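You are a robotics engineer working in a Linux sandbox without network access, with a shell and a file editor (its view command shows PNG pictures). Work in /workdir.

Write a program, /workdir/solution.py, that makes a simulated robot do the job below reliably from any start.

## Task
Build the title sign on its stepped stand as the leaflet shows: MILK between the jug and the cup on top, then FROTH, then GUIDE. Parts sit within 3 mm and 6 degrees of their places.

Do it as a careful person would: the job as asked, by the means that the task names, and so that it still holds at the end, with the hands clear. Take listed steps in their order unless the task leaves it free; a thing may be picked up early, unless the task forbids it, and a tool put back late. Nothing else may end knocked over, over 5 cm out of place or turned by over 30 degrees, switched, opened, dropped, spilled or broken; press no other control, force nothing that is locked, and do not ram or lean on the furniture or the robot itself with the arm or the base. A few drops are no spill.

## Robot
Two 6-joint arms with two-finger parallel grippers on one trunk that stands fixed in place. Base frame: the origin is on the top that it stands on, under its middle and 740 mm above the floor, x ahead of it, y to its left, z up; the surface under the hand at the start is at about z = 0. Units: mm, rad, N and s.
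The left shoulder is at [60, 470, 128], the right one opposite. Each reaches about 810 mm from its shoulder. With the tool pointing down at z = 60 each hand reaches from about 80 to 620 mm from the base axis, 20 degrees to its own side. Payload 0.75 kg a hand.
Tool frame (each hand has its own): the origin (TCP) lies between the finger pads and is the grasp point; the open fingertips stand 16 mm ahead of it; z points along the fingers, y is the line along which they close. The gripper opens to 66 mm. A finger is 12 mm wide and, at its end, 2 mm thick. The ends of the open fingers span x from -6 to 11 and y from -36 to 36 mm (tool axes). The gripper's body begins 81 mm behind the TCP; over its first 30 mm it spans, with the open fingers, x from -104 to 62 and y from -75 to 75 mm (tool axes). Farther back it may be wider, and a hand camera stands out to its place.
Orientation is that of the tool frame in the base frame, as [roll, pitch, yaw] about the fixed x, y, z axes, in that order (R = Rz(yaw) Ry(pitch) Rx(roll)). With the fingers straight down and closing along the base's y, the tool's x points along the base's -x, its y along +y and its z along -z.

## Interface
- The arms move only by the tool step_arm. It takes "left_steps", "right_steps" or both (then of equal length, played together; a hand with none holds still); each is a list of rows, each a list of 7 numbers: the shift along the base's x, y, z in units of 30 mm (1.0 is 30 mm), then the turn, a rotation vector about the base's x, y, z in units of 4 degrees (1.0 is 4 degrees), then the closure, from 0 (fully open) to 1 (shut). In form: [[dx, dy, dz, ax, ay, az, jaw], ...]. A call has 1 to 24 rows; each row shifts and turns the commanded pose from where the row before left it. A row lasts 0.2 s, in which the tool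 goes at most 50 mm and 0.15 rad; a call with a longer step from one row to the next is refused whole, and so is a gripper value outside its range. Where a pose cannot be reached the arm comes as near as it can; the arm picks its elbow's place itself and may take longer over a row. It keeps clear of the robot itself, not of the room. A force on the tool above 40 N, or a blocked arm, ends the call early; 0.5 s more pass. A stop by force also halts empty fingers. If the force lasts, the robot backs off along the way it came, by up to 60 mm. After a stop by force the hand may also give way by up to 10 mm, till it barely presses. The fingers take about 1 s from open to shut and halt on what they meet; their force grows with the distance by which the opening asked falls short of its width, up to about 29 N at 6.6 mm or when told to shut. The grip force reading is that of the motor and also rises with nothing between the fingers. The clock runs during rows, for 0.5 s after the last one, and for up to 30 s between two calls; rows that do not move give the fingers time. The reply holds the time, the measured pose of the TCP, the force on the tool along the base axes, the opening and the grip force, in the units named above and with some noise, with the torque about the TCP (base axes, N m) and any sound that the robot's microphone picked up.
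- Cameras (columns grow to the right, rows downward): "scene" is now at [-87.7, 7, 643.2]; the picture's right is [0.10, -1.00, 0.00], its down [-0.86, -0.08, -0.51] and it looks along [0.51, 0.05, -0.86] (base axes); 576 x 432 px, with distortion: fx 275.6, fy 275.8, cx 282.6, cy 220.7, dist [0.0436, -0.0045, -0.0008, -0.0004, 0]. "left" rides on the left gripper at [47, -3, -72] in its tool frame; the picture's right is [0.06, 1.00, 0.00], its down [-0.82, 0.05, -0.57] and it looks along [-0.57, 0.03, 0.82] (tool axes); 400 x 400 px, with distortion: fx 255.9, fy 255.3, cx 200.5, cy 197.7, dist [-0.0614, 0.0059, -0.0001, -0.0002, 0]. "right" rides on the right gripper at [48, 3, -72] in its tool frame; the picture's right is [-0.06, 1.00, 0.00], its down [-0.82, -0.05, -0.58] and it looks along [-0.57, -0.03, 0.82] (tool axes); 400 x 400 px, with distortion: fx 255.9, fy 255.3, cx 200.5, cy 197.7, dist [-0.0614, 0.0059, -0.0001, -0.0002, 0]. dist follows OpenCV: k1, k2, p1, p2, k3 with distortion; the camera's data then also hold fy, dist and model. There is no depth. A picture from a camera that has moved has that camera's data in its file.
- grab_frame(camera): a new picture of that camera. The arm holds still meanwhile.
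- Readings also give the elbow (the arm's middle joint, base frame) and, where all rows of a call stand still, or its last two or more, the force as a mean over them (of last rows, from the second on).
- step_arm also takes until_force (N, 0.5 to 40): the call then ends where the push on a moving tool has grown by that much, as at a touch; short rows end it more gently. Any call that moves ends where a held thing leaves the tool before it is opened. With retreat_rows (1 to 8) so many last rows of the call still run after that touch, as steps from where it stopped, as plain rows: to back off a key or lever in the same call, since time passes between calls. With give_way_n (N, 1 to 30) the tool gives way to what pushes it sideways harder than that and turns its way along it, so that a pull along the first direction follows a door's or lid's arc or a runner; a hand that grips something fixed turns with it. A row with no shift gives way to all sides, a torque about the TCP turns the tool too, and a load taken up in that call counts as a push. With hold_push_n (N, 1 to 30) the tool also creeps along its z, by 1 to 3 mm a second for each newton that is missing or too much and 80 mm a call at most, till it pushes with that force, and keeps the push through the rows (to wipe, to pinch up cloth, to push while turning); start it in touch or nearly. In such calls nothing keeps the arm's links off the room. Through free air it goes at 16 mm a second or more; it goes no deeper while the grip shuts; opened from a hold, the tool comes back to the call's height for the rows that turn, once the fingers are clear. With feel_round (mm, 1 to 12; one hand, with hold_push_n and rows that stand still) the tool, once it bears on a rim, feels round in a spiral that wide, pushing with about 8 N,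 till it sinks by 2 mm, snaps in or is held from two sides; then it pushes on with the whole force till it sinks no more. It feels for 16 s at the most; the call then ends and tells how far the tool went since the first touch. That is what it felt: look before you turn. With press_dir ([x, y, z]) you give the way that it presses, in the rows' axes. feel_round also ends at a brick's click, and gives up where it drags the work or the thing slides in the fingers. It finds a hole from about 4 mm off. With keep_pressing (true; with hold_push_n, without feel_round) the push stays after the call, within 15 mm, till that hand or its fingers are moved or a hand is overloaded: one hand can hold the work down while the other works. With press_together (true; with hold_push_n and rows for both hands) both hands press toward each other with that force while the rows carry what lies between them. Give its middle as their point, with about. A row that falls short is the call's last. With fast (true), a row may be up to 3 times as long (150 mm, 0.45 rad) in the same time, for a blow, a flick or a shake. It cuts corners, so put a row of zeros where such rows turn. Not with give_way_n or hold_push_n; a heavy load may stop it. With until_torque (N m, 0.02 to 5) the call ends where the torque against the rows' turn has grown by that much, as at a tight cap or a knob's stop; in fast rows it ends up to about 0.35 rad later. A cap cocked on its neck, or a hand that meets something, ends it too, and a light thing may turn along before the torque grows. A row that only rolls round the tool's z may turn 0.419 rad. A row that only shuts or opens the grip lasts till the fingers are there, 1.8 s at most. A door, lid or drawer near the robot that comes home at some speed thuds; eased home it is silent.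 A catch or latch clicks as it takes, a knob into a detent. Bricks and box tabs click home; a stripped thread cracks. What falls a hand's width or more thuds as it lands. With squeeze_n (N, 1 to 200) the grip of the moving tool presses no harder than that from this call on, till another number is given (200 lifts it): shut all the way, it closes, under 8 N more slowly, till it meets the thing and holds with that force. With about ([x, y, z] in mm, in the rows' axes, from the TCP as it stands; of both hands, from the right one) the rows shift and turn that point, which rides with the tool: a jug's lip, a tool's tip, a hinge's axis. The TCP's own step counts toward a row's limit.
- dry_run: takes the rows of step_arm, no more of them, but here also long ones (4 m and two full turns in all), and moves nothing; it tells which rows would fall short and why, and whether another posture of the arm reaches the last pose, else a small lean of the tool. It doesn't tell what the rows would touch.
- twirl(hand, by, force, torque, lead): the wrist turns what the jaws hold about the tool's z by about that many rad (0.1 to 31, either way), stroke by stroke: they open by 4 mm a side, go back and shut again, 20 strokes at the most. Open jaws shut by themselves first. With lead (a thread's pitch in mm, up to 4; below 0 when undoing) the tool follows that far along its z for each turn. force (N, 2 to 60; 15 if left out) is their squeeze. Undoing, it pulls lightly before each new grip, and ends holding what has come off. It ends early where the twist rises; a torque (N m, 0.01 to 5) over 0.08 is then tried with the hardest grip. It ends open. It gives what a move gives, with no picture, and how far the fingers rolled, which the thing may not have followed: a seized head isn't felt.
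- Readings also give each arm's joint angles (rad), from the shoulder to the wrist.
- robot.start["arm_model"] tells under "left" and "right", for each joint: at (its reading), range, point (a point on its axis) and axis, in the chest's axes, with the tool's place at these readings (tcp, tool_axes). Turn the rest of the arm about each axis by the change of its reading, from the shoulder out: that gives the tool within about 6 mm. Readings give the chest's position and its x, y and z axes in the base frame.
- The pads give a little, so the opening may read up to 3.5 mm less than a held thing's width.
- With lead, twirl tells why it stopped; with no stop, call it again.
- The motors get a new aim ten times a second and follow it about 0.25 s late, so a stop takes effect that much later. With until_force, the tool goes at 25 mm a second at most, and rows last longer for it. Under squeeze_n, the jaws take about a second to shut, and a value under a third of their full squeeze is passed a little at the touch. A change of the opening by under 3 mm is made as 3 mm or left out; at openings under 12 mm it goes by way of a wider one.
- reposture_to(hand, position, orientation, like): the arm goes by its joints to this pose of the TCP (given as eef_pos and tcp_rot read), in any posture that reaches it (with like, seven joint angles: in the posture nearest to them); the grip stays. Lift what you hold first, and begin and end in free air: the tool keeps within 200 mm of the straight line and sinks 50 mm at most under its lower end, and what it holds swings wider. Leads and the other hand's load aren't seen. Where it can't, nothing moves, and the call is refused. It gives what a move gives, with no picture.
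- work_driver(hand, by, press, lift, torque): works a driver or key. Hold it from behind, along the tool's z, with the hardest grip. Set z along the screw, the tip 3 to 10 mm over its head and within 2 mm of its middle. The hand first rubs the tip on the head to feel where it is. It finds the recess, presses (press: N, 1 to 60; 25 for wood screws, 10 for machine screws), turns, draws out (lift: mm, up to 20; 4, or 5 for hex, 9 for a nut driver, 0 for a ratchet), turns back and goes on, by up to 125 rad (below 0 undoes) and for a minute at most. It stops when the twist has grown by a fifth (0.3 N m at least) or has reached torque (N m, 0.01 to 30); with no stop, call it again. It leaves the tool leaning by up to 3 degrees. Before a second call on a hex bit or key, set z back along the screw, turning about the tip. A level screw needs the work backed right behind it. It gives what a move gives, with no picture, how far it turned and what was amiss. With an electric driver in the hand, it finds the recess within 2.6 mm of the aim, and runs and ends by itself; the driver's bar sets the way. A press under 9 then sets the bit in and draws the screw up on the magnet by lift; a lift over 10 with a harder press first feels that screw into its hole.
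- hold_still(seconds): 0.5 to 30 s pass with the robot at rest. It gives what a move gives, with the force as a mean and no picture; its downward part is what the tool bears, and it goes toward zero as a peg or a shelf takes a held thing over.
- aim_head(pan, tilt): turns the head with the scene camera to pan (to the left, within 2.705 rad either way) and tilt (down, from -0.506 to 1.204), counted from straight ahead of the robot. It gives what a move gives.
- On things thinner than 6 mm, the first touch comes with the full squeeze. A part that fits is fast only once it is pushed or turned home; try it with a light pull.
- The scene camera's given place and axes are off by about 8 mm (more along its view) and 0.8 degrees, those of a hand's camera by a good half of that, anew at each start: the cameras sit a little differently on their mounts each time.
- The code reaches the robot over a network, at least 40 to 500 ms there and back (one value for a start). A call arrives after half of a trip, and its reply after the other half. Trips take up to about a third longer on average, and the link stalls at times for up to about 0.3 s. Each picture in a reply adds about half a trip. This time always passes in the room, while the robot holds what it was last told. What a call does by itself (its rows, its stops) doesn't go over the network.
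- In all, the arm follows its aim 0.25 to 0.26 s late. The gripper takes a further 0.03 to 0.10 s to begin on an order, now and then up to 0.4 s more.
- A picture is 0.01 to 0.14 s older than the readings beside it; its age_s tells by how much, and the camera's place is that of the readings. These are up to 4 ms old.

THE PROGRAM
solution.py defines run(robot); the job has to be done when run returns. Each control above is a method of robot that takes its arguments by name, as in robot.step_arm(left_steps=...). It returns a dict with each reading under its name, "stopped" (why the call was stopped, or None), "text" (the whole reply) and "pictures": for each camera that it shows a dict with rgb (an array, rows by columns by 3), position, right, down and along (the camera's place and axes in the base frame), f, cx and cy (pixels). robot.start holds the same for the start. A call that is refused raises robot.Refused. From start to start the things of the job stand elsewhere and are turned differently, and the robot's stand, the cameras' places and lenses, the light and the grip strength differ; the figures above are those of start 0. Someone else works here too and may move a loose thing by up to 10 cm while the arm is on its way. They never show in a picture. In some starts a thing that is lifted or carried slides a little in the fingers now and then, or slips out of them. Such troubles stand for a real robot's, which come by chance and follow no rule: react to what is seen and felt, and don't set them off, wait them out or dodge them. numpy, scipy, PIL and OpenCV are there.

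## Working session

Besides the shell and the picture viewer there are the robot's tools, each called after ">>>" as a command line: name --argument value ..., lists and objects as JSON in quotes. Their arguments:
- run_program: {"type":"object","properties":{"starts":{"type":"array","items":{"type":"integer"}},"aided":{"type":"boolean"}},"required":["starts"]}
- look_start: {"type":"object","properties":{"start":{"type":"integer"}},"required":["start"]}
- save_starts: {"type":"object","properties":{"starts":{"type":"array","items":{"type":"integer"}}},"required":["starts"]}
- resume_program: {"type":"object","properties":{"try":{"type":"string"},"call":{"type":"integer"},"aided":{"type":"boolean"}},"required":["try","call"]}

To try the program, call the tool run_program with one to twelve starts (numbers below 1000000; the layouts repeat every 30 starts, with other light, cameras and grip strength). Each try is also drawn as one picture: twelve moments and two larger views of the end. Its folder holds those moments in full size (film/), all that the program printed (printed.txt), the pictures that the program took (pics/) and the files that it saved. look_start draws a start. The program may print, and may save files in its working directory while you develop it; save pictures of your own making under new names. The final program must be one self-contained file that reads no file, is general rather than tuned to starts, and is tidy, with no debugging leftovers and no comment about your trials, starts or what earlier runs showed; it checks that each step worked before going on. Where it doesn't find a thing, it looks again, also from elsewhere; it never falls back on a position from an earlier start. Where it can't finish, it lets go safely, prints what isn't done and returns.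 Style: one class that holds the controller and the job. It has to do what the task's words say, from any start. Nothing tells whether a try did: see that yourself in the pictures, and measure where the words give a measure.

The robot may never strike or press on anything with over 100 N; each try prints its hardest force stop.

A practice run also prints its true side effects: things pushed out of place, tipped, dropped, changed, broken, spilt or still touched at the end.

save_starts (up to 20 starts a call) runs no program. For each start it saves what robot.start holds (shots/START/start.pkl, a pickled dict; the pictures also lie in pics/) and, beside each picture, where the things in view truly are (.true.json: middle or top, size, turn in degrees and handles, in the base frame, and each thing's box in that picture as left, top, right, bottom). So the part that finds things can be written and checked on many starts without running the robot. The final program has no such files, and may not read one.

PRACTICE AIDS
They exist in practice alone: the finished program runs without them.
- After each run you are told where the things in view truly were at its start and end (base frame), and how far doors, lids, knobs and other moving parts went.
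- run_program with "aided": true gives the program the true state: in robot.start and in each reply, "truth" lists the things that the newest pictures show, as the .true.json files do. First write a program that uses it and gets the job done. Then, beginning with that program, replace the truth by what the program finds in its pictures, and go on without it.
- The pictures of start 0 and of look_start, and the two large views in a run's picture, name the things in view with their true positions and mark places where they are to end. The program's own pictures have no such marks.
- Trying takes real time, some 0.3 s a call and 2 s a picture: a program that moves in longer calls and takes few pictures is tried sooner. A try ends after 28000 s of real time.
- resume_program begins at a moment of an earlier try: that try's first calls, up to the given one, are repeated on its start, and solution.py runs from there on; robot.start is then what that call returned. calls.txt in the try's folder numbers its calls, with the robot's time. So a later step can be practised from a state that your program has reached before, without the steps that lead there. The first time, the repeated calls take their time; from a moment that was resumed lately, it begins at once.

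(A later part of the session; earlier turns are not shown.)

```bash
cd /workdir && cat src/c_vision.py src/d_find.py
```

```text
# ---------------------------------------------------------------- cameras

def make_view(picture):
    axes = np.array([picture['right'], picture['down'], picture['along']]).T
    rgb = np.ascontiguousarray(picture['rgb'])
    return Record(pose=frame(picture['position'], Rotation.from_matrix(axes).as_matrix()),
                  parent=None, rgb=rgb, image=rgb.astype(np.float32),
                  focal=np.array([picture['f'], picture['fy']]),
                  centre=np.array([picture['cx'], picture['cy']]),
                  lens=np.array(picture['dist'], float), size=np.array(rgb.shape[1::-1]),
                  mask=np.zeros(rgb.shape[:2], np.uint8), edge_maps=None, breadth=1, gain=1.0)


def project(view, points, pose=None):
    """Pixels and depths of points."""
    local = apply(inv(view.pose if pose is None else pose), points)
    depth = np.maximum(local[..., 2], 1.0)
    x, y = local[..., 0] / depth, local[..., 1] / depth
    k1, k2, p1, p2 = view.lens[:4]
    r2 = np.minimum(x * x + y * y, 2.5)
    gain = 1 + r2 * (k1 + k2 * r2)
    u = x * gain + 2 * p1 * x * y + p2 * (r2 + 2 * np.minimum(x * x, 2.5))
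    v = y * gain + 2 * p2 * x * y + p1 * (r2 + 2 * np.minimum(y * y, 2.5))
    return np.stack([u, v], -1) * view.focal + view.centre, local[..., 2]


def pixel_rates(view, points, normals):
    """How fast the points' images move along the normals as the points move."""
    local = apply(inv(view.pose), points)
    x, y = local[:, 0] / local[:, 2], local[:, 1] / local[:, 2]
    r2 = x * x + y * y
    k1, k2 = view.lens[:2]
    gain, scaled = 1 + r2 * (k1 + k2 * r2), normals * view.focal
    radial = (scaled[:, 0] * x + scaled[:, 1] * y) * 2 * (k1 + 2 * k2 * r2)
    a, b = scaled[:, 0] * gain + radial * x, scaled[:, 1] * gain + radial * y
    return np.c_[a, b, -a * x - b * y] / local[:, 2:] @ view.pose[:3, :3].T


def on_plane(view, pixels, height):
    """Where the rays through pixels meet a level plane."""
    matrix = np.diag(np.r_[view.focal, 1])
    matrix[:2, 2] = view.centre
    flat = cv2.undistortPoints(np.array(pixels, float).reshape(-1, 1, 2), matrix, view.lens)
    rays = np.c_[flat[:, 0], np.ones(len(flat))] @ view.pose[:3, :3].T
    eye = view.pose[:3, 3]
    return eye + rays * ((height - eye[2]) / np.minimum(rays[:, 2:], -1e-3))


def in_sight(view, pixels, depths, margin=4):
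    ok = (depths > 15) & ((pixels > margin) & (pixels < view.size - 1 - margin)).all(-1)
    return ok & (pick(view.mask, pixels) == 0)


def pick(image, pixels):
    """The image's values at the nearest pixels."""
    u = np.clip(pixels[..., 0] + 0.5, 0, image.shape[1] - 1).astype(int)
    v = np.clip(pixels[..., 1] + 0.5, 0, image.shape[0] - 1).astype(int)
    return image[v, u]


def hidden(eye, points, things):
    """Which points lie behind any of the things."""
    out = np.zeros(len(points), bool)
    way = unit(points - eye)
    ends = points - 0.8 * way
    for thing in things:
        offset = middle(thing) - eye
        near = np.flatnonzero(offset @ offset - (way @ offset) ** 2 < thing.shape.radius ** 2)
        if not len(near):
            continue
        back = inv(thing.pose)
        own_eye, own_ends = apply(back, eye), apply(back, ends[near])
        for solid in thing.shape.prisms:
            start = solid.axes @ own_eye
            ray = own_ends @ solid.axes.T - start
            ray[np.abs(ray) < 1e-9] = 1e-9
            ta, tb = (solid.low + 0.02 - start) / ray, (solid.high - 0.02 - start) / ray
            enter = np.maximum(np.minimum(ta, tb).max(1), 0)
            leave = np.minimum(np.maximum(ta, tb).min(1), 1)
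            i = np.flatnonzero((enter < leave) & ~out[near])
            if not len(i):
                continue
            p = start[:2] + enter[i, None] * ray[i, :2]
            r = (leave - enter)[i, None] * ray[i, :2]
            side = solid.b - solid.a
            dx, dy = solid.a[:, 0] - p[:, :1], solid.a[:, 1] - p[:, 1:]
            cross = r[:, :1] * side[:, 1] - r[:, 1:] * side[:, 0]
            cross[np.abs(cross) < 1e-12] = 1e-12
            t = (dx * side[:, 1] - dy * side[:, 0]) / cross
            s = (dx * r[:, 1:] - dy * r[:, :1]) / cross
            out[near[i]] = ((t > 0) & (t < 1) & (s >= 0) & (s <= 1)).any(1) | inside(solid, p + r / 2)
    return out


def image_normals(view, points, ways):
    """Pixels of edge points, the edges' normals there and pixels per mm of edge."""
    pixels = project(view, points)[0]
    along = (project(view, points + 0.5 * ways)[0] - pixels) * 2
    return pixels, unit(along[:, ::-1] * (-1, 1)), norm(along, axis=1)


def visible_edges(view, things, blockers, spacing=3.0):
    """Points on the things' edges that the view should show, a few pixels apart."""
    eye, parts = view.pose[:3, 3], []
    for number, thing in enumerate(things):
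        shape = thing.shape
        sight = unit(apply(inv(thing.pose), eye) - shape.points)
        a, b = (shape.normal_a * sight).sum(1), (shape.normal_b * sight).sum(1)
        faces = np.where(shape.kind == SHARP, np.maximum(a, b), np.minimum(a, b)) > 0.02
        points = apply(thing.pose, shape.points)
        i = np.flatnonzero(np.where(shape.kind == ROUNDED, a * b < 0, faces)
                           & in_sight(view, *project(view, points)))
        pixels, normals, scale = image_normals(view, points[i], shape.ways[i] @ thing.pose[:3, :3].T)
        count = np.floor(np.cumsum(np.minimum(scale * shape.span[i] / spacing, 1)))
        keep = np.diff(count, prepend=0) > 0
        parts.append(np.c_[np.full(len(i), number), shape.points[i], points[i], pixels, normals,
                           (a * b < 0)[i]][keep])
    rows = np.vstack(parts)
    rows = rows[~hidden(eye, rows[:, 4:7], blockers)]
    return Record(owner=rows[:, 0].astype(int), local=rows[:, 1:4], points=rows[:, 4:7],
                  pixels=rows[:, 7:9], normals=rows[:, 9:11], outline=rows[:, 11] > 0)


def find_edges(view, pixels, normals, reach, keep=3):
    """Offsets and strengths of the strongest colour steps along each normal."""
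    offsets = steps(reach + 1.5, 0.5)
    sideways = normals[:, ::-1] * (1, -1)
    spots = (pixels[:, None, None] + offsets[:, None, None] * normals[:, None, None]
             + steps(view.breadth, 1)[:, None] * sideways[:, None, None])
    spots = spots.reshape(len(pixels), -1, 2).astype(np.float32)
    strip = cv2.remap(view.image, spots[..., 0], spots[..., 1], cv2.INTER_CUBIC,
                      borderMode=cv2.BORDER_REPLICATE).reshape(len(pixels), len(offsets), -1, 3).mean(2)
    slope = norm(strip[:, 4:] + strip[:, 3:-1] - strip[:, 1:-3] - strip[:, :-4], axis=2) / 3
    a, b, c = slope[:, :-2], slope[:, 1:-1], slope[:, 2:]
    peaks = np.where((b >= a) & (b > c), b * view.gain, 0)
    places = offsets[3:-3] + np.clip(0.25 * (a - c) / np.minimum(a - 2 * b + c, -1e-6), -0.5, 0.5)
    best = np.argsort(-peaks, 1)[:, :keep]
    return np.take_along_axis(places, best, 1), np.take_along_axis(peaks, best, 1)


def edge_weights(misses, strengths, scale):
    """For each edge point, the weight and the miss of its best matching step."""
    quality = np.clip((strengths - 4) / 16, 0, 1) * np.sqrt(strengths / np.maximum(strengths[:, :1], 1))
    weights = quality / (1 + (misses / scale) ** 2) ** 2
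    best = weights.argmax(1)[:, None]
    return np.take_along_axis(weights, best, 1)[:, 0], np.take_along_axis(misses, best, 1)[:, 0]


def agreement(view, things, blockers):
    """For each thing, how well its edges show (0 to 1) and how many points tell."""
    edges = visible_edges(view, things, blockers)
    counts = np.bincount(edges.owner, minlength=len(things))
    if not counts.any():
        return np.zeros(len(things)), counts
    weights = edge_weights(*find_edges(view, edges.pixels, edges.normals, 2.5), 1.2)[0]
    return np.bincount(edges.owner, weights, len(things)) / np.maximum(counts, 1), counts


def fit(view, things, blockers, movers, covariance, reaches, start=None):
    """Nudges the movers (things, or the view) till the things' edges match the picture.

    Returns the nudges and their covariance; the prior is zero with `covariance`.
    """
    everyone = [view] + list(blockers) + [t for t in things if not among(t, blockers)]
    rest = {id(t): t.pose for t in everyone + list(movers)}
    column = {id(m): 6 * i for i, m in enumerate(movers)}

    def arrange(nudges):
        motions = {id(m): nudge(rest[id(m)], nudges[column[id(m)]:][:6]) @ inv(rest[id(m)])
                   for m in movers}
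        for thing in everyone:
            thing.pose = rest[id(thing)]
            for link in ancestry(thing):
                if id(link) in motions:
                    thing.pose = motions[id(link)] @ thing.pose

    prior = normal = inv(covariance)
    nudges = np.zeros(len(prior)) if start is None else start.copy()
    arrange(nudges)
    for reach in reaches:
        edges = visible_edges(view, things, blockers)
        if len(edges.owner) < 5:
            break
        offsets, strengths = find_edges(view, edges.pixels, edges.normals, reach)
        rates = pixel_rates(view, edges.points, edges.normals)
        slopes = np.zeros((len(rates), len(prior)))
        for number, thing in enumerate(things):
            own = edges.owner == number
            for link, sign in [(view, -1)] + [(link, 1) for link in ancestry(thing)]:
                if id(link) in column:
                    lever = np.cross(edges.points[own] - link.pose[:3, 3], rates[own])
                    slopes[own, column[id(link)]:column[id(link)] + 6] += sign * np.c_[rates[own], lever]
        change = np.zeros(len(prior))
        for round_ in range(6):
            scale = max(0.5, reach * 0.6 ** (round_ + 1))
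            weights, misses = edge_weights(offsets - (slopes @ change)[:, None], strengths, scale)
            weighted = slopes.T * (weights / (2 * scale) ** 2)
            normal = prior + weighted @ slopes
            change += np.linalg.solve(normal, weighted @ misses - prior @ (nudges + change))
        nudges += change
        arrange(nudges)
    return nudges, inv(normal)


def edge_maps(view):
    """How much each pixel looks like an edge, for eight directions of its normal."""
    if view.edge_maps is None:
        soft = cv2.GaussianBlur(np.sqrt(view.image + 8), (0, 0), 1.0)
        gx, gy = cv2.Sobel(soft, -1, 1, 0), cv2.Sobel(soft, -1, 0, 1)
        xx, xy, yy = (gx * gx).sum(2), (gx * gy).sum(2), (gy * gy).sum(2)
        maps = []
        for angle in np.arange(8) * np.pi / 8:
            c, s = np.cos(angle), np.sin(angle)
            across = np.sqrt(np.maximum(c * c * xx + 2 * c * s * xy + s * s * yy, 0))
            along = np.sqrt(np.maximum(s * s * xx - 2 * c * s * xy + c * c * yy, 0))
            strength = np.tanh(np.maximum(across - 1.5 * along - 0.5, 0) / 4).astype(np.float32)
            strength[view.mask > 0] = 0.15
            strength = cv2.GaussianBlur(strength, (0, 0), 1.5)
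            strength[[0, -1]] = strength[:, [0, -1]] = 0.15
            maps.append(strength)
        view.edge_maps = np.stack(maps, -1)
    return view.edge_maps


def edge_support(view, pixels, normals):
    """Mean edge likeness of sets of pixels (sets by points by 2) with the given normals."""
    direction = np.round(np.arctan2(normals[:, 1], normals[:, 0]) / np.pi * 8).astype(int) % 8
    u, v = np.moveaxis(np.clip(pixels + 0.5, 0, view.size - 1).astype(int), -1, 0)
    return edge_maps(view)[v, u, direction].mean(-1)


def camera_guesses(view, things, span, count=4):
    """Likely camera poses, when the picture may be up to `span` pixels off the map."""
    edges = visible_edges(view, things, things, 8)
    if len(edges.owner) < 10:
        return []
    distance = np.median(project(view, edges.points)[1])
    slides, found = lattice(steps(span, 2), steps(span, 2)), []
    for roll, zoom in product(steps(span / 6, 1.5), steps(span / 450, 0.04)):
        pose = view.pose @ shift(z=zoom * distance) @ turn(z=roll)
        pixels = project(view, edges.points, pose)[0]
        support = edge_support(view, pixels + slides[:, None], edges.normals @ rot((0, 0, roll * DEG))[:2, :2])
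        du, dv = slides[support.argmax()] / view.focal / 1.1
        found.append((support.max(), pose @ frame(axes=rot((dv, -du, 0)))))
    return [pose for _, pose in sorted(found, key=lambda item: -item[0])[:count]]


def pose_guesses(view, things, blockers, poses, slides, count=4):
    """The likeliest of the poses of things[0], each with its best slide; the rest ride on it."""
    rest, found = [thing.pose for thing in things], []
    for pose in poses:
        for thing, own in zip(things, rest):
            thing.pose = pose @ inv(rest[0]) @ own
        edges = visible_edges(view, things, things + list(blockers))
        i = np.arange(len(edges.owner))[::len(edges.owner) // 150 + 1]
        if len(i) >= 10:
            pixels = project(view, edges.points[i] + slides[:, None])[0]
            support = edge_support(view, pixels, edges.normals[i])
            found.append((support.max(), frame(slides[support.argmax()]) @ pose))
    for thing, own in zip(things, rest):
        thing.pose = own
    return [pose for _, pose in sorted(found, key=lambda item: -item[0])[:count]]


# Outline of one finger in the tool frame, with its inner tip at y = 0.
FINGER_LINES = (((-2.8, 0.25, 13), (-24, 6.14, -45), 16), ((0.75, -0.05, 16), (5.75, -0.02, 16), 5),
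                ((8.88, 3.7, 12), (14.3, 15.35, -15), 12))
FINGER_TIP = np.array([(-1.75, 0, 16), (8.25, 0, 16), (8.3, 2.2, 16), (14.3, 15.4, -15),
                       (20, 21, -30), (28, 8, -48), (28, 26, -48), (30, 8, -58), (-27, 6.8, -52),
                       (-29, 7.5, -60), (-27, 26, -55), (-10, 20, -20)])
FINGER_ROOT = np.vstack([FINGER_TIP[5:11], lattice((-22, 25), (8, 60), (-72,))])


def camera_mount(view, nominal, opening):
    """The camera's true pose in the tool frame, from the outline of the open fingers."""
    points, ways = [], []
    for side, (number, (start, end, count)) in product((1, -1), enumerate(FINGER_LINES)):
        line = (np.linspace(start, end, count) + (0, opening / 2, 0)) * (1, side, 1)
        points.append(line)
        ways.append(np.tile(unit(line[1] - line[0]) * (side if number else -side), (count, 1)))
    points, ways = np.vstack(points), np.vstack(ways)
    view.pose = nominal
    normals = image_normals(view, points, ways)[1]
    shade = cv2.GaussianBlur(np.log(view.image.mean(2) + 15), (0, 0), 1.5)
    slope = np.dstack([cv2.Sobel(shade, -1, 1, 0), cv2.Sobel(shade, -1, 0, 1)])
    slides = lattice(steps(14, 1), steps(10, 1), steps(20, 1.5))
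    darkening = (pick(slope, project(view, points - slides[:, None])[0]) * normals).sum(-1)
    change = np.r_[slides[darkening.clip(-1, 1).mean(1).argmin()], 0, 0, 0]
    for reach in (4, 2, 2):
        view.pose = nudge(nominal, change)
        pixels, normals, _ = image_normals(view, points, ways)
        offsets, strengths = find_edges(view, pixels, normals, reach, 1)
        ok = (strengths[:, 0] > 10) & in_sight(view, pixels, 100)
        found = (pixels + offsets * normals)[ok]

        def misses(step):
            seen = project(view, points[ok], nudge(nominal, step))[0]
            return np.r_[((seen - found) * normals[ok]).sum(1) / 0.3, step / (5, 5, 8, .01, .01, .01)]

        change = least_squares(misses, change, loss='soft_l1', x_scale='jac').x
    return nudge(nominal, change)


def mask_hull(view, points, pose=None):
    """Masks the part of the picture that the points' hull covers."""
    between = [points + (point - points) * share for point in points for share in (0.25, 0.5, 1)]
    pixels = project(view, np.vstack(between), pose)[0].clip(-3000, 3000)
    hull = cv2.convexHull(pixels.round().astype(np.int32))
    cv2.fillConvexPoly(view.mask, hull, 1)
    cv2.polylines(view.mask, [hull], True, 1, 6)


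def mask_fingers(view, mount, opening):
    for side, part in product((1, -1), (FINGER_TIP, FINGER_ROOT)):
        mask_hull(view, (part + (0, opening / 2, 0)) * (1, side, 1), mount)


# ---------------------------------------------------------------- finding things

GRID_X, GRID_Y = np.arange(-160, 760, 4.0), np.arange(-800, 800, 4.0)
HEAD_AIMS = ((0, 1.05), (-0.6, 1.0), (0.6, 1.0))
# Paint, height and apparent size of the large things as the head sees them.
FOOTPRINTS = {'stand': ('brown', 60, 284, 210), 'rack': ('pale', 25, 188, 115),
              'rail5': ('tan', 14, 280, 30), 'rail6': ('tan', 14, 280, 30)}
# A loose piece stands on its tab or lies on either face.
RESTS = (shift(z=TAB), shift(z=THICK / 2) @ turn(x=-90), shift(z=THICK / 2) @ turn(x=90))
LOOSE = spread(np.eye(4), (3, 3, 0.4), (0.5, 0.5, 5))
IN_RACK = (0.8, 0.7, 0.25), (0.4, 0.4, 2.5)
IN_SLOT = (0.4, 0.4, 0.25), (0.4, 0.4, 1.5)
ON_PEGS = (0.5, 0.5, 0.25), (0.3, 0.1, 0.2)


def paint_masks(view):
    """Sorts the pixels by colour, judged against the green of the table."""
    logs = np.log(cv2.GaussianBlur(view.image, (0, 0), 0.7) + 4)
    red, blue, light = logs[..., 0] - logs[..., 1], logs[..., 2] - logs[..., 1], logs[..., 1]
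    lit, table = (light > 4) & (view.mask == 0), np.array([-0.14, -0.14, 5.0])
    for _ in range(5):
        near = lit & (np.hypot(red - table[0], blue - table[1]) < 0.08)
        if near.sum() > 500:
            table = np.array([np.median(part[near]) for part in (red, blue, light)])
    red, blue, light = red - table[0], blue - table[1], light - table[2]
    masks = {'green': (red < 0.09) & (red > -0.17) & (np.abs(blue) < 0.1) & (light > -0.8),
             'blue': (red < -0.05) & (red > -0.45) & (blue > 0.25) & (light > -0.8),
             'pale': (red > 0.075) & (red < 0.25) & (np.abs(blue) < 0.14) & (light > -0.75),
             'tan': (red > 0.25) & (red < 0.52) & (blue < -0.13) & (light > -0.6),
             'brown': (red > 0.25) & (red < 0.6) & (light < -0.55),
             'orange': (red > 0.56) & (blue < -0.36) & (light > -1.3)}
    halo = cv2.dilate(masks['orange'].astype(np.uint8), np.ones((7, 7))) > 0
    masks['white'] = masks['pale'] & (light > -0.4) & ~halo
    return {paint: mask & (view.mask == 0) for paint, mask in masks.items()}


def silhouettes(view, things, margin=1):
    """The pixels that the things' prisms cover, taken as boxes."""
    mask = np.zeros(view.mask.shape, np.uint8)
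    for thing in things:
        for solid in thing.shape.prisms:
            if solid.paint == 'green':
                continue
            corners = lattice(*zip(solid.low, solid.high))
            if thing.kind == 'stand' and solid.paint == 'brown':
                corners = np.array([(u, v, w) for u, v in solid.a for w in (solid.low[2], solid.high[2])])
            pixels, depths = project(view, apply(thing.pose, corners @ solid.axes))
            if (depths > 15).sum() > 2:
                hull = cv2.convexHull(pixels[depths > 15].clip(-3000, 3000).round().astype(np.int32))
                cv2.fillConvexPoly(mask, hull, 1)
    return cv2.dilate(mask, np.ones((2 * margin + 1,) * 2, np.uint8)) > 0


def footprint_matches(view, mask, height, length, width, count):
    """Level poses at which a rectangle of this size is best filled by the mask."""
    pixels, depths = project(view, lattice(GRID_X, GRID_Y, [height]))
    plan = (pick(mask, pixels) & in_sight(view, pixels, depths)).reshape(len(GRID_X), -1).astype(np.float32)
    offsets, yaws, fills = steps(np.hypot(length, width) / 2 + 16, 4), np.arange(-180, 0, 3), []
    for yaw in yaws:
        local = np.abs(apply(turn(z=-yaw), lattice(offsets, offsets, [0]))[:, :2])
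        beyond = (local - (length / 2, width / 2)).max(1).reshape(len(offsets), -1)
        body, rim = beyond <= 0, (beyond > 4) & (beyond < 16)
        fills.append(cv2.filter2D(plan, -1, body / body.sum() - 0.6 * rim / rim.sum(),
                                  borderType=cv2.BORDER_CONSTANT))
    best, way, found = np.max(fills, 0), np.argmax(fills, 0), []
    while len(found) < count and best.max() > 0.3:
        i, j = np.unravel_index(best.argmax(), best.shape)
        found.append(level(GRID_X[i], GRID_Y[j], 0, yaws[way[i, j]]))
        local = np.abs(apply(inv(found[-1]), lattice(GRID_X, GRID_Y, [0]))[:, :2])
        best[(local < (length * 0.7, width * 0.8)).all(1).reshape(best.shape)] = 0
    return found


def sightings(view, things):
    """Paint and middle pixel of each patch of a piece's colour that the things don't explain."""
    masks, found = paint_masks(view), []
    for paint in ('orange', 'white'):
        alike = [t for t in things if paint == 'white' or t.kind not in ('stand', 'rack')]
        mask = masks[paint] & ~silhouettes(view, alike, 2)
        joined = cv2.morphologyEx(mask.astype(np.uint8), cv2.MORPH_CLOSE, np.ones((3, 3)))
        count, labels, stats, middles = cv2.connectedComponentsWithStats(joined)
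        for i in range(1, count):
            place = on_plane(view, middles[i], 25)[0]
            scale = norm(place - view.pose[:3, 3]) / view.focal[0]
            area, extent = stats[i, 4] * scale ** 2, stats[i, 2:4].max() * scale
            if area < (60 if paint == 'orange' else 120) or extent > 95 or not within_reach(place):
                continue
            patch = (labels == i).astype(np.uint8)
            ring = cv2.dilate(patch, np.ones((11, 11))) > cv2.dilate(patch, np.ones((5, 5)))
            merit = masks['green'][ring].mean() + min(area / 500, 1) + (paint == 'orange')
            found.append(Record(paint=paint, place=place, pixel=middles[i], merit=merit))
    return sorted(found, key=lambda sighting: -sighting.merit)


def within_reach(place):
    nearest = min(norm((place - shoulder(side))[:2]) for side in SIDES.values())
    return place[0] > -120 and abs(place[1]) < 680 and 115 < nearest < 720 and norm(place[:2]) > 65


def clutter_heights(view, known):
    """For each cell of the table, how tall something unknown standing there could be."""
    masks = paint_masks(view)
    bare = (masks['green'] | masks['blue'] | known).astype(np.uint8)
    bare = cv2.morphologyEx(bare, cv2.MORPH_CLOSE, np.ones((6, 6)))
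    cells = lattice(GRID_X, GRID_Y, [0])
    heights, covered = np.zeros(len(cells)), np.arange(len(cells))
    for height in range(0, 300, 10):
        pixels, depths = project(view, cells[covered] + (0, 0, height))
        covered = covered[(pick(bare, pixels) == 0) & in_sight(view, pixels, depths)]
        heights[covered] += 10
    return cv2.dilate(heights.reshape(len(GRID_X), -1), np.ones((5, 5)))


def cell_values(grid, points):
    return pick(grid, (points[:, 1::-1] - (GRID_Y[0], GRID_X[0])) / 4)


def best_fit(view, thing, blockers, guesses, doubt, reaches=(4, 2, 2)):
    """Fits one thing from each guess; returns the best evidence, score and pose."""
    best = -np.inf, 0.0, thing.pose
    for guess in guesses:
        thing.pose = guess
        fit(view, [thing], blockers + [thing], [thing], doubt, reaches)
        (score,), (count,) = agreement(view, [thing], blockers + [thing])
        if (score - 0.4) * count > best[0] and count > 5:
            best = (score - 0.4) * count, score * count / (count + 5), thing.pose
    return best


def level_slides(reach, step):
    return lattice(steps(reach, step), steps(reach, step), [0])


def resting_guesses(view, thing, blockers, pixel, floor):
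    """Likely poses of a loose piece that shows at this pixel, on a surface of this height."""
    guesses = []
    for rest in RESTS:
        centre = apply(rest, (0, 0, FOOT + 19))
        place = on_plane(view, pixel, floor + centre[2])[0]
        poses = [frame(place) @ turn(z=yaw) @ frame(-centre) @ rest for yaw in range(0, 360, 10)]
        thing.pose = poses[0]
        guesses += pose_guesses(view, [thing], blockers, poses, level_slides(22, 2))
    return guesses
```

```bash
cd /workdir && cat src/e_arm.py src/f_plan.py
```

```text
# ---------------------------------------------------------------- arm geometry

SIDES = {'left': 1, 'right': -1}
UPPER_ARM, FOREARM, HAND = np.array([60.0, 0, 300]), 300.0, 200.0
TOOL_AXES = np.array([[0, 0, 1], [0, 1, 0], [-1, 0, 0.0]])
JOINT_LOW = np.array([-1.2, -1.4, 0.1, -2.2, 0.2, -2.98])
JOINT_HIGH = np.array([2.4, 1.18, 3.0, 2.2, 2.14, 2.98])
FULL_OPENING, FINGERTIP = 66.0, np.array([3.0, 0, 16])
DOWN = turn(y=180)
MOST_SAG = 0.05


def shoulder(side):
    return np.array([60.0, 470.0 * side, 128.1])


def chain(side, joints):
    """The tool's pose, and each joint's axis and a point on it."""
    place, axes, ways, points = shoulder(side), np.eye(3), [], []
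    links = (((0, 0, -side), 0, (0, 0, 0)), ((0, 1, 0), 0, UPPER_ARM),
             ((0, 1, 0), -np.pi / 2, (0, 0, 0)), ((-side, 0, 0), 0, (FOREARM, 0, 0)),
             ((0, 1, 0), 0, (0, 0, 0)), ((-side, 0, 0), 0, (HAND, 0, 0)))
    for angle, (way, offset, link) in zip(joints, links):
        ways.append(axes @ way)
        points.append(place)
        axes = axes @ rot(np.multiply(way, angle + offset))
        place = place + axes @ link
    return frame(place, axes @ TOOL_AXES), np.array(ways), np.array(points)


def joints_for(side, pose):
    """Elbow-up joint angles for a tool pose; None if it is too far off."""
    wrist = pose[:3, 3] - HAND * pose[:3, 2] - shoulder(side)
    upper, reach = norm(UPPER_ARM), norm(wrist)
    if not 60 < reach < upper + FOREARM - 0.5:
        return None
    swing = np.arctan2(wrist[1], wrist[0])
    slope = np.arctan2(np.hypot(*wrist[:2]), wrist[2])
    upper_slope = slope - np.arccos((upper ** 2 + reach ** 2 - FOREARM ** 2) / (2 * upper * reach))
    fore_slope = slope + np.arccos((FOREARM ** 2 + reach ** 2 - upper ** 2) / (2 * FOREARM * reach))
    lift = upper_slope - np.arctan2(UPPER_ARM[0], UPPER_ARM[2])
    own = (rot((0, 0, swing)) @ rot((0, fore_slope - np.pi / 2, 0))).T @ pose[:3, :3] @ TOOL_AXES.T
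    return np.array([-side * swing, lift, fore_slope - lift, -side * np.arctan2(own[1, 0], -own[2, 0]),
                     np.arccos(np.clip(own[0, 0], -1, 1)), -side * np.arctan2(own[0, 1], own[0, 2])])


# An arm's errors: joint offsets, then nudges of the tool and of the arm's base.
ARM_DOUBT = np.r_[np.array([1.5, 1, 1, 3, 2, 2]) * DEG, [1.5] * 3, [0.4 * DEG] * 3,
                  [3.5] * 3, [0.4 * DEG] * 3]


def mountings(side, errors):
    """The true base and tool, each relative to the one that the readings assume."""
    root = frame(shoulder(side))
    return nudge(root, errors[12:]) @ inv(root), nudge(np.eye(4), errors[6:12])


def error_rates(side, joints, at):
    """How a pose at the place `at`, carried by the tool, changes with the arm's errors."""
    tool, ways, points = chain(side, joints)
    columns = [np.c_[np.cross(ways, at - points), ways]]
    for axes, origin in ((tool[:3, :3].T, tool[:3, 3]), (np.eye(3), shoulder(side))):
        columns += [np.c_[axes, np.zeros((3, 3))], np.c_[np.cross(axes, at - origin), axes]]
    return np.vstack(columns).T


def dead_band(side, joints):
    """How far each joint's command leads the joint while friction holds it back."""
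    wrist = chain(side, joints)[2][4] - shoulder(side)
    return np.array([1.5, 2.4 + 0.021 * np.hypot(*wrist[:2]), 5, 3.5, 3.5, 2]) * 1e-3


def box_points(low, high, spacing):
    axes = [np.linspace(a, b, max(2, int(np.ceil((b - a) / spacing)) + 1)) for a, b in zip(low, high)]
    points = lattice(*axes)
    return points[((points == low) | (points == high)).any(1)]


def finger_points():
    rows = []
    for back in (0, 5, 10, 16, 23, 31, 38, 46, 55, 64):
        low, high = -2 - 0.365 * back, np.interp(back, (0, 31, 46, 64), (8.3, 14.3, 20, 28))
        outer = np.interp(back, (0, 31, 46, 64), (2.5, 15.4, 21, 26))
        rows.append(lattice(np.linspace(low, high, 2 + int(back / 15)), (0.093 * back, outer), (16 - back,)))
    return np.vstack(rows + [box_points((-28, 8, -81), (28, 30, -58), 16)])


FINGER_POINTS = finger_points()
HAND_POINTS = np.vstack([box_points(*box) for box in (
    ((-21, -79, -114), (21, 79, -77), 15), ((-29, -45, -114), (29, 45, -77), 20),
    ((35, -21, -104), (66, 21, -65), 14), ((-108, -27, -144), (-30, 27, -86), 18),
    ((-43, -43, -235), (43, 43, -111), 28))])


def hand_points(opening):
    finger = FINGER_POINTS + (0, opening / 2, 0)
    return np.vstack([finger, finger * (1, -1, 1), HAND_POINTS])


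def robot_parts():
    """The camera's pole and the arms' bases."""
    parts = [obstacle(np.eye(4), ((-48, -48, 0), (48, 48, 25)), ((-50, -25, 0), (25, 25, 130)),
                      ((-95, -25, 130), (0, 25, 330)), ((-170, -40, 330), (-40, 40, 700)))]
    for side in SIDES.values():
        parts.append(obstacle(shift(*shoulder(side)[:2]), *[
            ((-x, -y, 0), (x, y, 170)) for x, y in ((78, 25), (68, 48), (48, 68), (25, 78))]))
    return parts


def arm_outlines(side, joints):
    """Sets of points whose hulls cover an arm's base, its links and its hand."""
    tool, _, pivots = chain(side, joints)
    cube = lattice(*[(-50, 50)] * 3)
    return [lattice((-190, 110), (-110, 110), (0, 30)) + pivots[0] * (1, 1, 0),
            apply(tool, lattice((-110, 70), (-80, 80), (-200, 20)))] + [
        np.vstack([a + cube, b + cube]) for a, b in zip([pivots[0] * (1, 1, 0), *pivots[1:4]], pivots[1:5])]


def clearance(points, things):
    """The least distance from the points to the things' boxes; negative inside one."""
    least = 100.0
    for thing in things:
        local = apply(inv(thing.pose), points)
        local = local[((local > thing.shape.low - least) & (local < thing.shape.high + least)).all(1)]
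        if len(local):
            low, high = thing.shape.boxes[:, 0, None], thing.shape.boxes[:, 1, None]
            beyond = np.maximum(low - local, local - high)
            distance = norm(np.maximum(beyond, 0), axis=2) + np.minimum(beyond.max(2), 0)
            least = min(least, distance.min())
            if least < 0:
                break
    return least


# ---------------------------------------------------------------- grips

OPEN_TO_TAKE, OPEN_TO_LEAVE = 16, 8
UNUSUAL, REGRIP_COST = 12, 12


def is_rail(thing):
    return thing.kind.startswith('rail')


def face_grip(x, z, facing, lean):
    """The tool in a part's frame: fingertips at (x, z), camera and lean toward `facing` x."""
    return shift(x, 0, z) @ turn(z=90 + 90 * facing) @ turn(y=180 - lean) @ frame(-FINGERTIP)


def make_grip(pose, cost, width, facing=0, roll=0, play=OPEN_TO_TAKE):
    """With a roll the hand comes in aslant, and the part tips to meet the pads as they shut."""
    entry = shift(z=24) @ turn(x=roll) @ shift(z=-24) @ pose
    return Record(pose=pose, entry=entry, width=width, facing=facing, play=min(play, FULL_OPENING - width),
                  cost=cost + roll ** 2 / 14 + (OPEN_TO_TAKE - play) * 1.5)


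def face_grips(kind):
    """Grips on a piece's two faces, with the pads well on the material."""
    glyph = SHAPES[kind].prisms[0]
    pad = lattice(steps(4, 2) + FINGERTIP[0], [0], FINGERTIP[2] - np.array([0.5, 2, 4, 6, 9]))
    grips = []
    for facing, lean in product((1, -1), (-45, -20, -10, 0, 10, 20, 30, 38, 50, 62)):
        options = []
        for x, depth in product(steps(12, 2), (7, 10, 13, 16)):
            pose = face_grip(x, glyph.high[1] - depth, facing, lean)
            cover = inside(glyph, apply(pose, pad)[:, [0, 2]]).mean()
            cost = 8 * (1 - cover) + abs(x) / 12 + abs(depth - 13) / 4 + (lean / 25) ** 2 - min(lean, 0) / 5
            options.append((cost + UNUSUAL * (lean > 45), x, depth, pose))
        chosen = []
        for cost, x, depth, pose in sorted(options, key=lambda item: item[0]):
            if len(chosen) < 3 and all(abs(x - other) >= 6 for other in chosen):
                grips += [make_grip(pose, cost, THICK, facing, roll)
                          for roll in ((0,) if chosen else (0, 7, -7, 14, -14))]
                chosen.append(x)
        cost, _, _, pose = min((option for option in options if option[2] == 7), key=lambda item: item[0])
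        grips += [make_grip(pose, cost, THICK, facing, roll, OPEN_TO_LEAVE) for roll in (0, 7, -7)]
    return grips


def edge_grips(kind):
    """Grips across a piece's width or height, from all round, where two edges stand opposite."""
    points, grips = SHAPES[kind].points, []
    for axes in (np.eye(4), turn(y=90)):
        across, _, along = apply(inv(axes), points).T
        chosen = []
        for spot in np.r_[FOOT / 2, np.arange(along.max() - 4, along.min() + 3, -1)]:
            near, wide = (across[np.abs(along - spot) < reach] for reach in (2, 5))
            if np.ptp(wide) > np.ptp(near) + 0.6 or any(abs(spot - other) < 14 for other in chosen):
                continue
            chosen.append(spot)
            width = np.ptp(near)
            for lean, way in product(range(-180, 180, 15), (90, -90)):
                place = near.min() + width / 2, -2.5 * np.sin(lean * DEG) ** 3, spot - 2.5 * np.cos(lean * DEG)
                pose = axes @ frame(place) @ turn(x=-lean) @ turn(z=way) @ DOWN @ frame(-FINGERTIP)
                x, y, back = (apply(inv(pose), points) - FINGERTIP).T * [[1], [1], [-1]]
                if np.abs(y[(back > -2) & (np.abs(x) < 7 + 0.37 * back)]).max() < width / 2 + 1:
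                    cost = UNUSUAL + 2 * (len(chosen) > 1) + abs(width - 34) / 4
                    grips += [make_grip(pose, cost, width, play=play) for play in (OPEN_TO_TAKE, OPEN_TO_LEAVE)]
    return grips


@lru_cache(maxsize=None)
def grips_for(kind):
    if kind in GLYPHS:
        return face_grips(kind) + edge_grips(kind)
    return [make_grip(face_grip(facing * offset, 7, facing, lean), (offset / 30) ** 2 + (lean / 22) ** 2, 28, facing)
            for facing, offset, lean in product((1, -1), (-60, -20, 0, 20, 40, 60, 90), (0, 10, 20, 30, 40))]


def stands_up(grip):
    """Whether the grip is on the foot's ends and suits both a lying and a standing piece."""
    return grip.cost < UNUSUAL + 1 and not grip.facing and abs(grip.pose[2, 2] + 0.7) < 0.1


def rests_of(part):
    return (np.eye(4),) if is_rail(part) else RESTS


def approach(grip, pose):
    """The side from which the hand comes to a part at this pose, and to which it leaves."""
    _, closing, fingers = (pose @ grip.pose)[:3, :3].T
    return unit(UP - closing * closing[2]) if grip.facing else -fingers


# A seat is a row and a slot in it; the slot None stands for the row's rail.
SEATS = [(row, None) for row in (2, 1, 0)] + [
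    (row, slot) for row, kinds in enumerate(ROWS)
    for slot in sorted(range(len(kinds)), key=lambda i: abs(slot_x(i, len(kinds))))]


def kind_for(seat):
    row, slot = seat
    return 'rail%d' % len(ROWS[row]) if slot is None else ROWS[row][slot]


def tipped(facing, angle):
    """A piece tipped about the front corner of its tab on the `facing` side."""
    corner = shift(9 * facing, -4, -TAB)
    return corner @ turn(x=angle, y=facing * angle) @ inv(corner)


def circle(radius):
    return [(radius * np.cos(angle), radius * np.sin(angle)) for angle in np.arange(9) * np.pi / 4]
```

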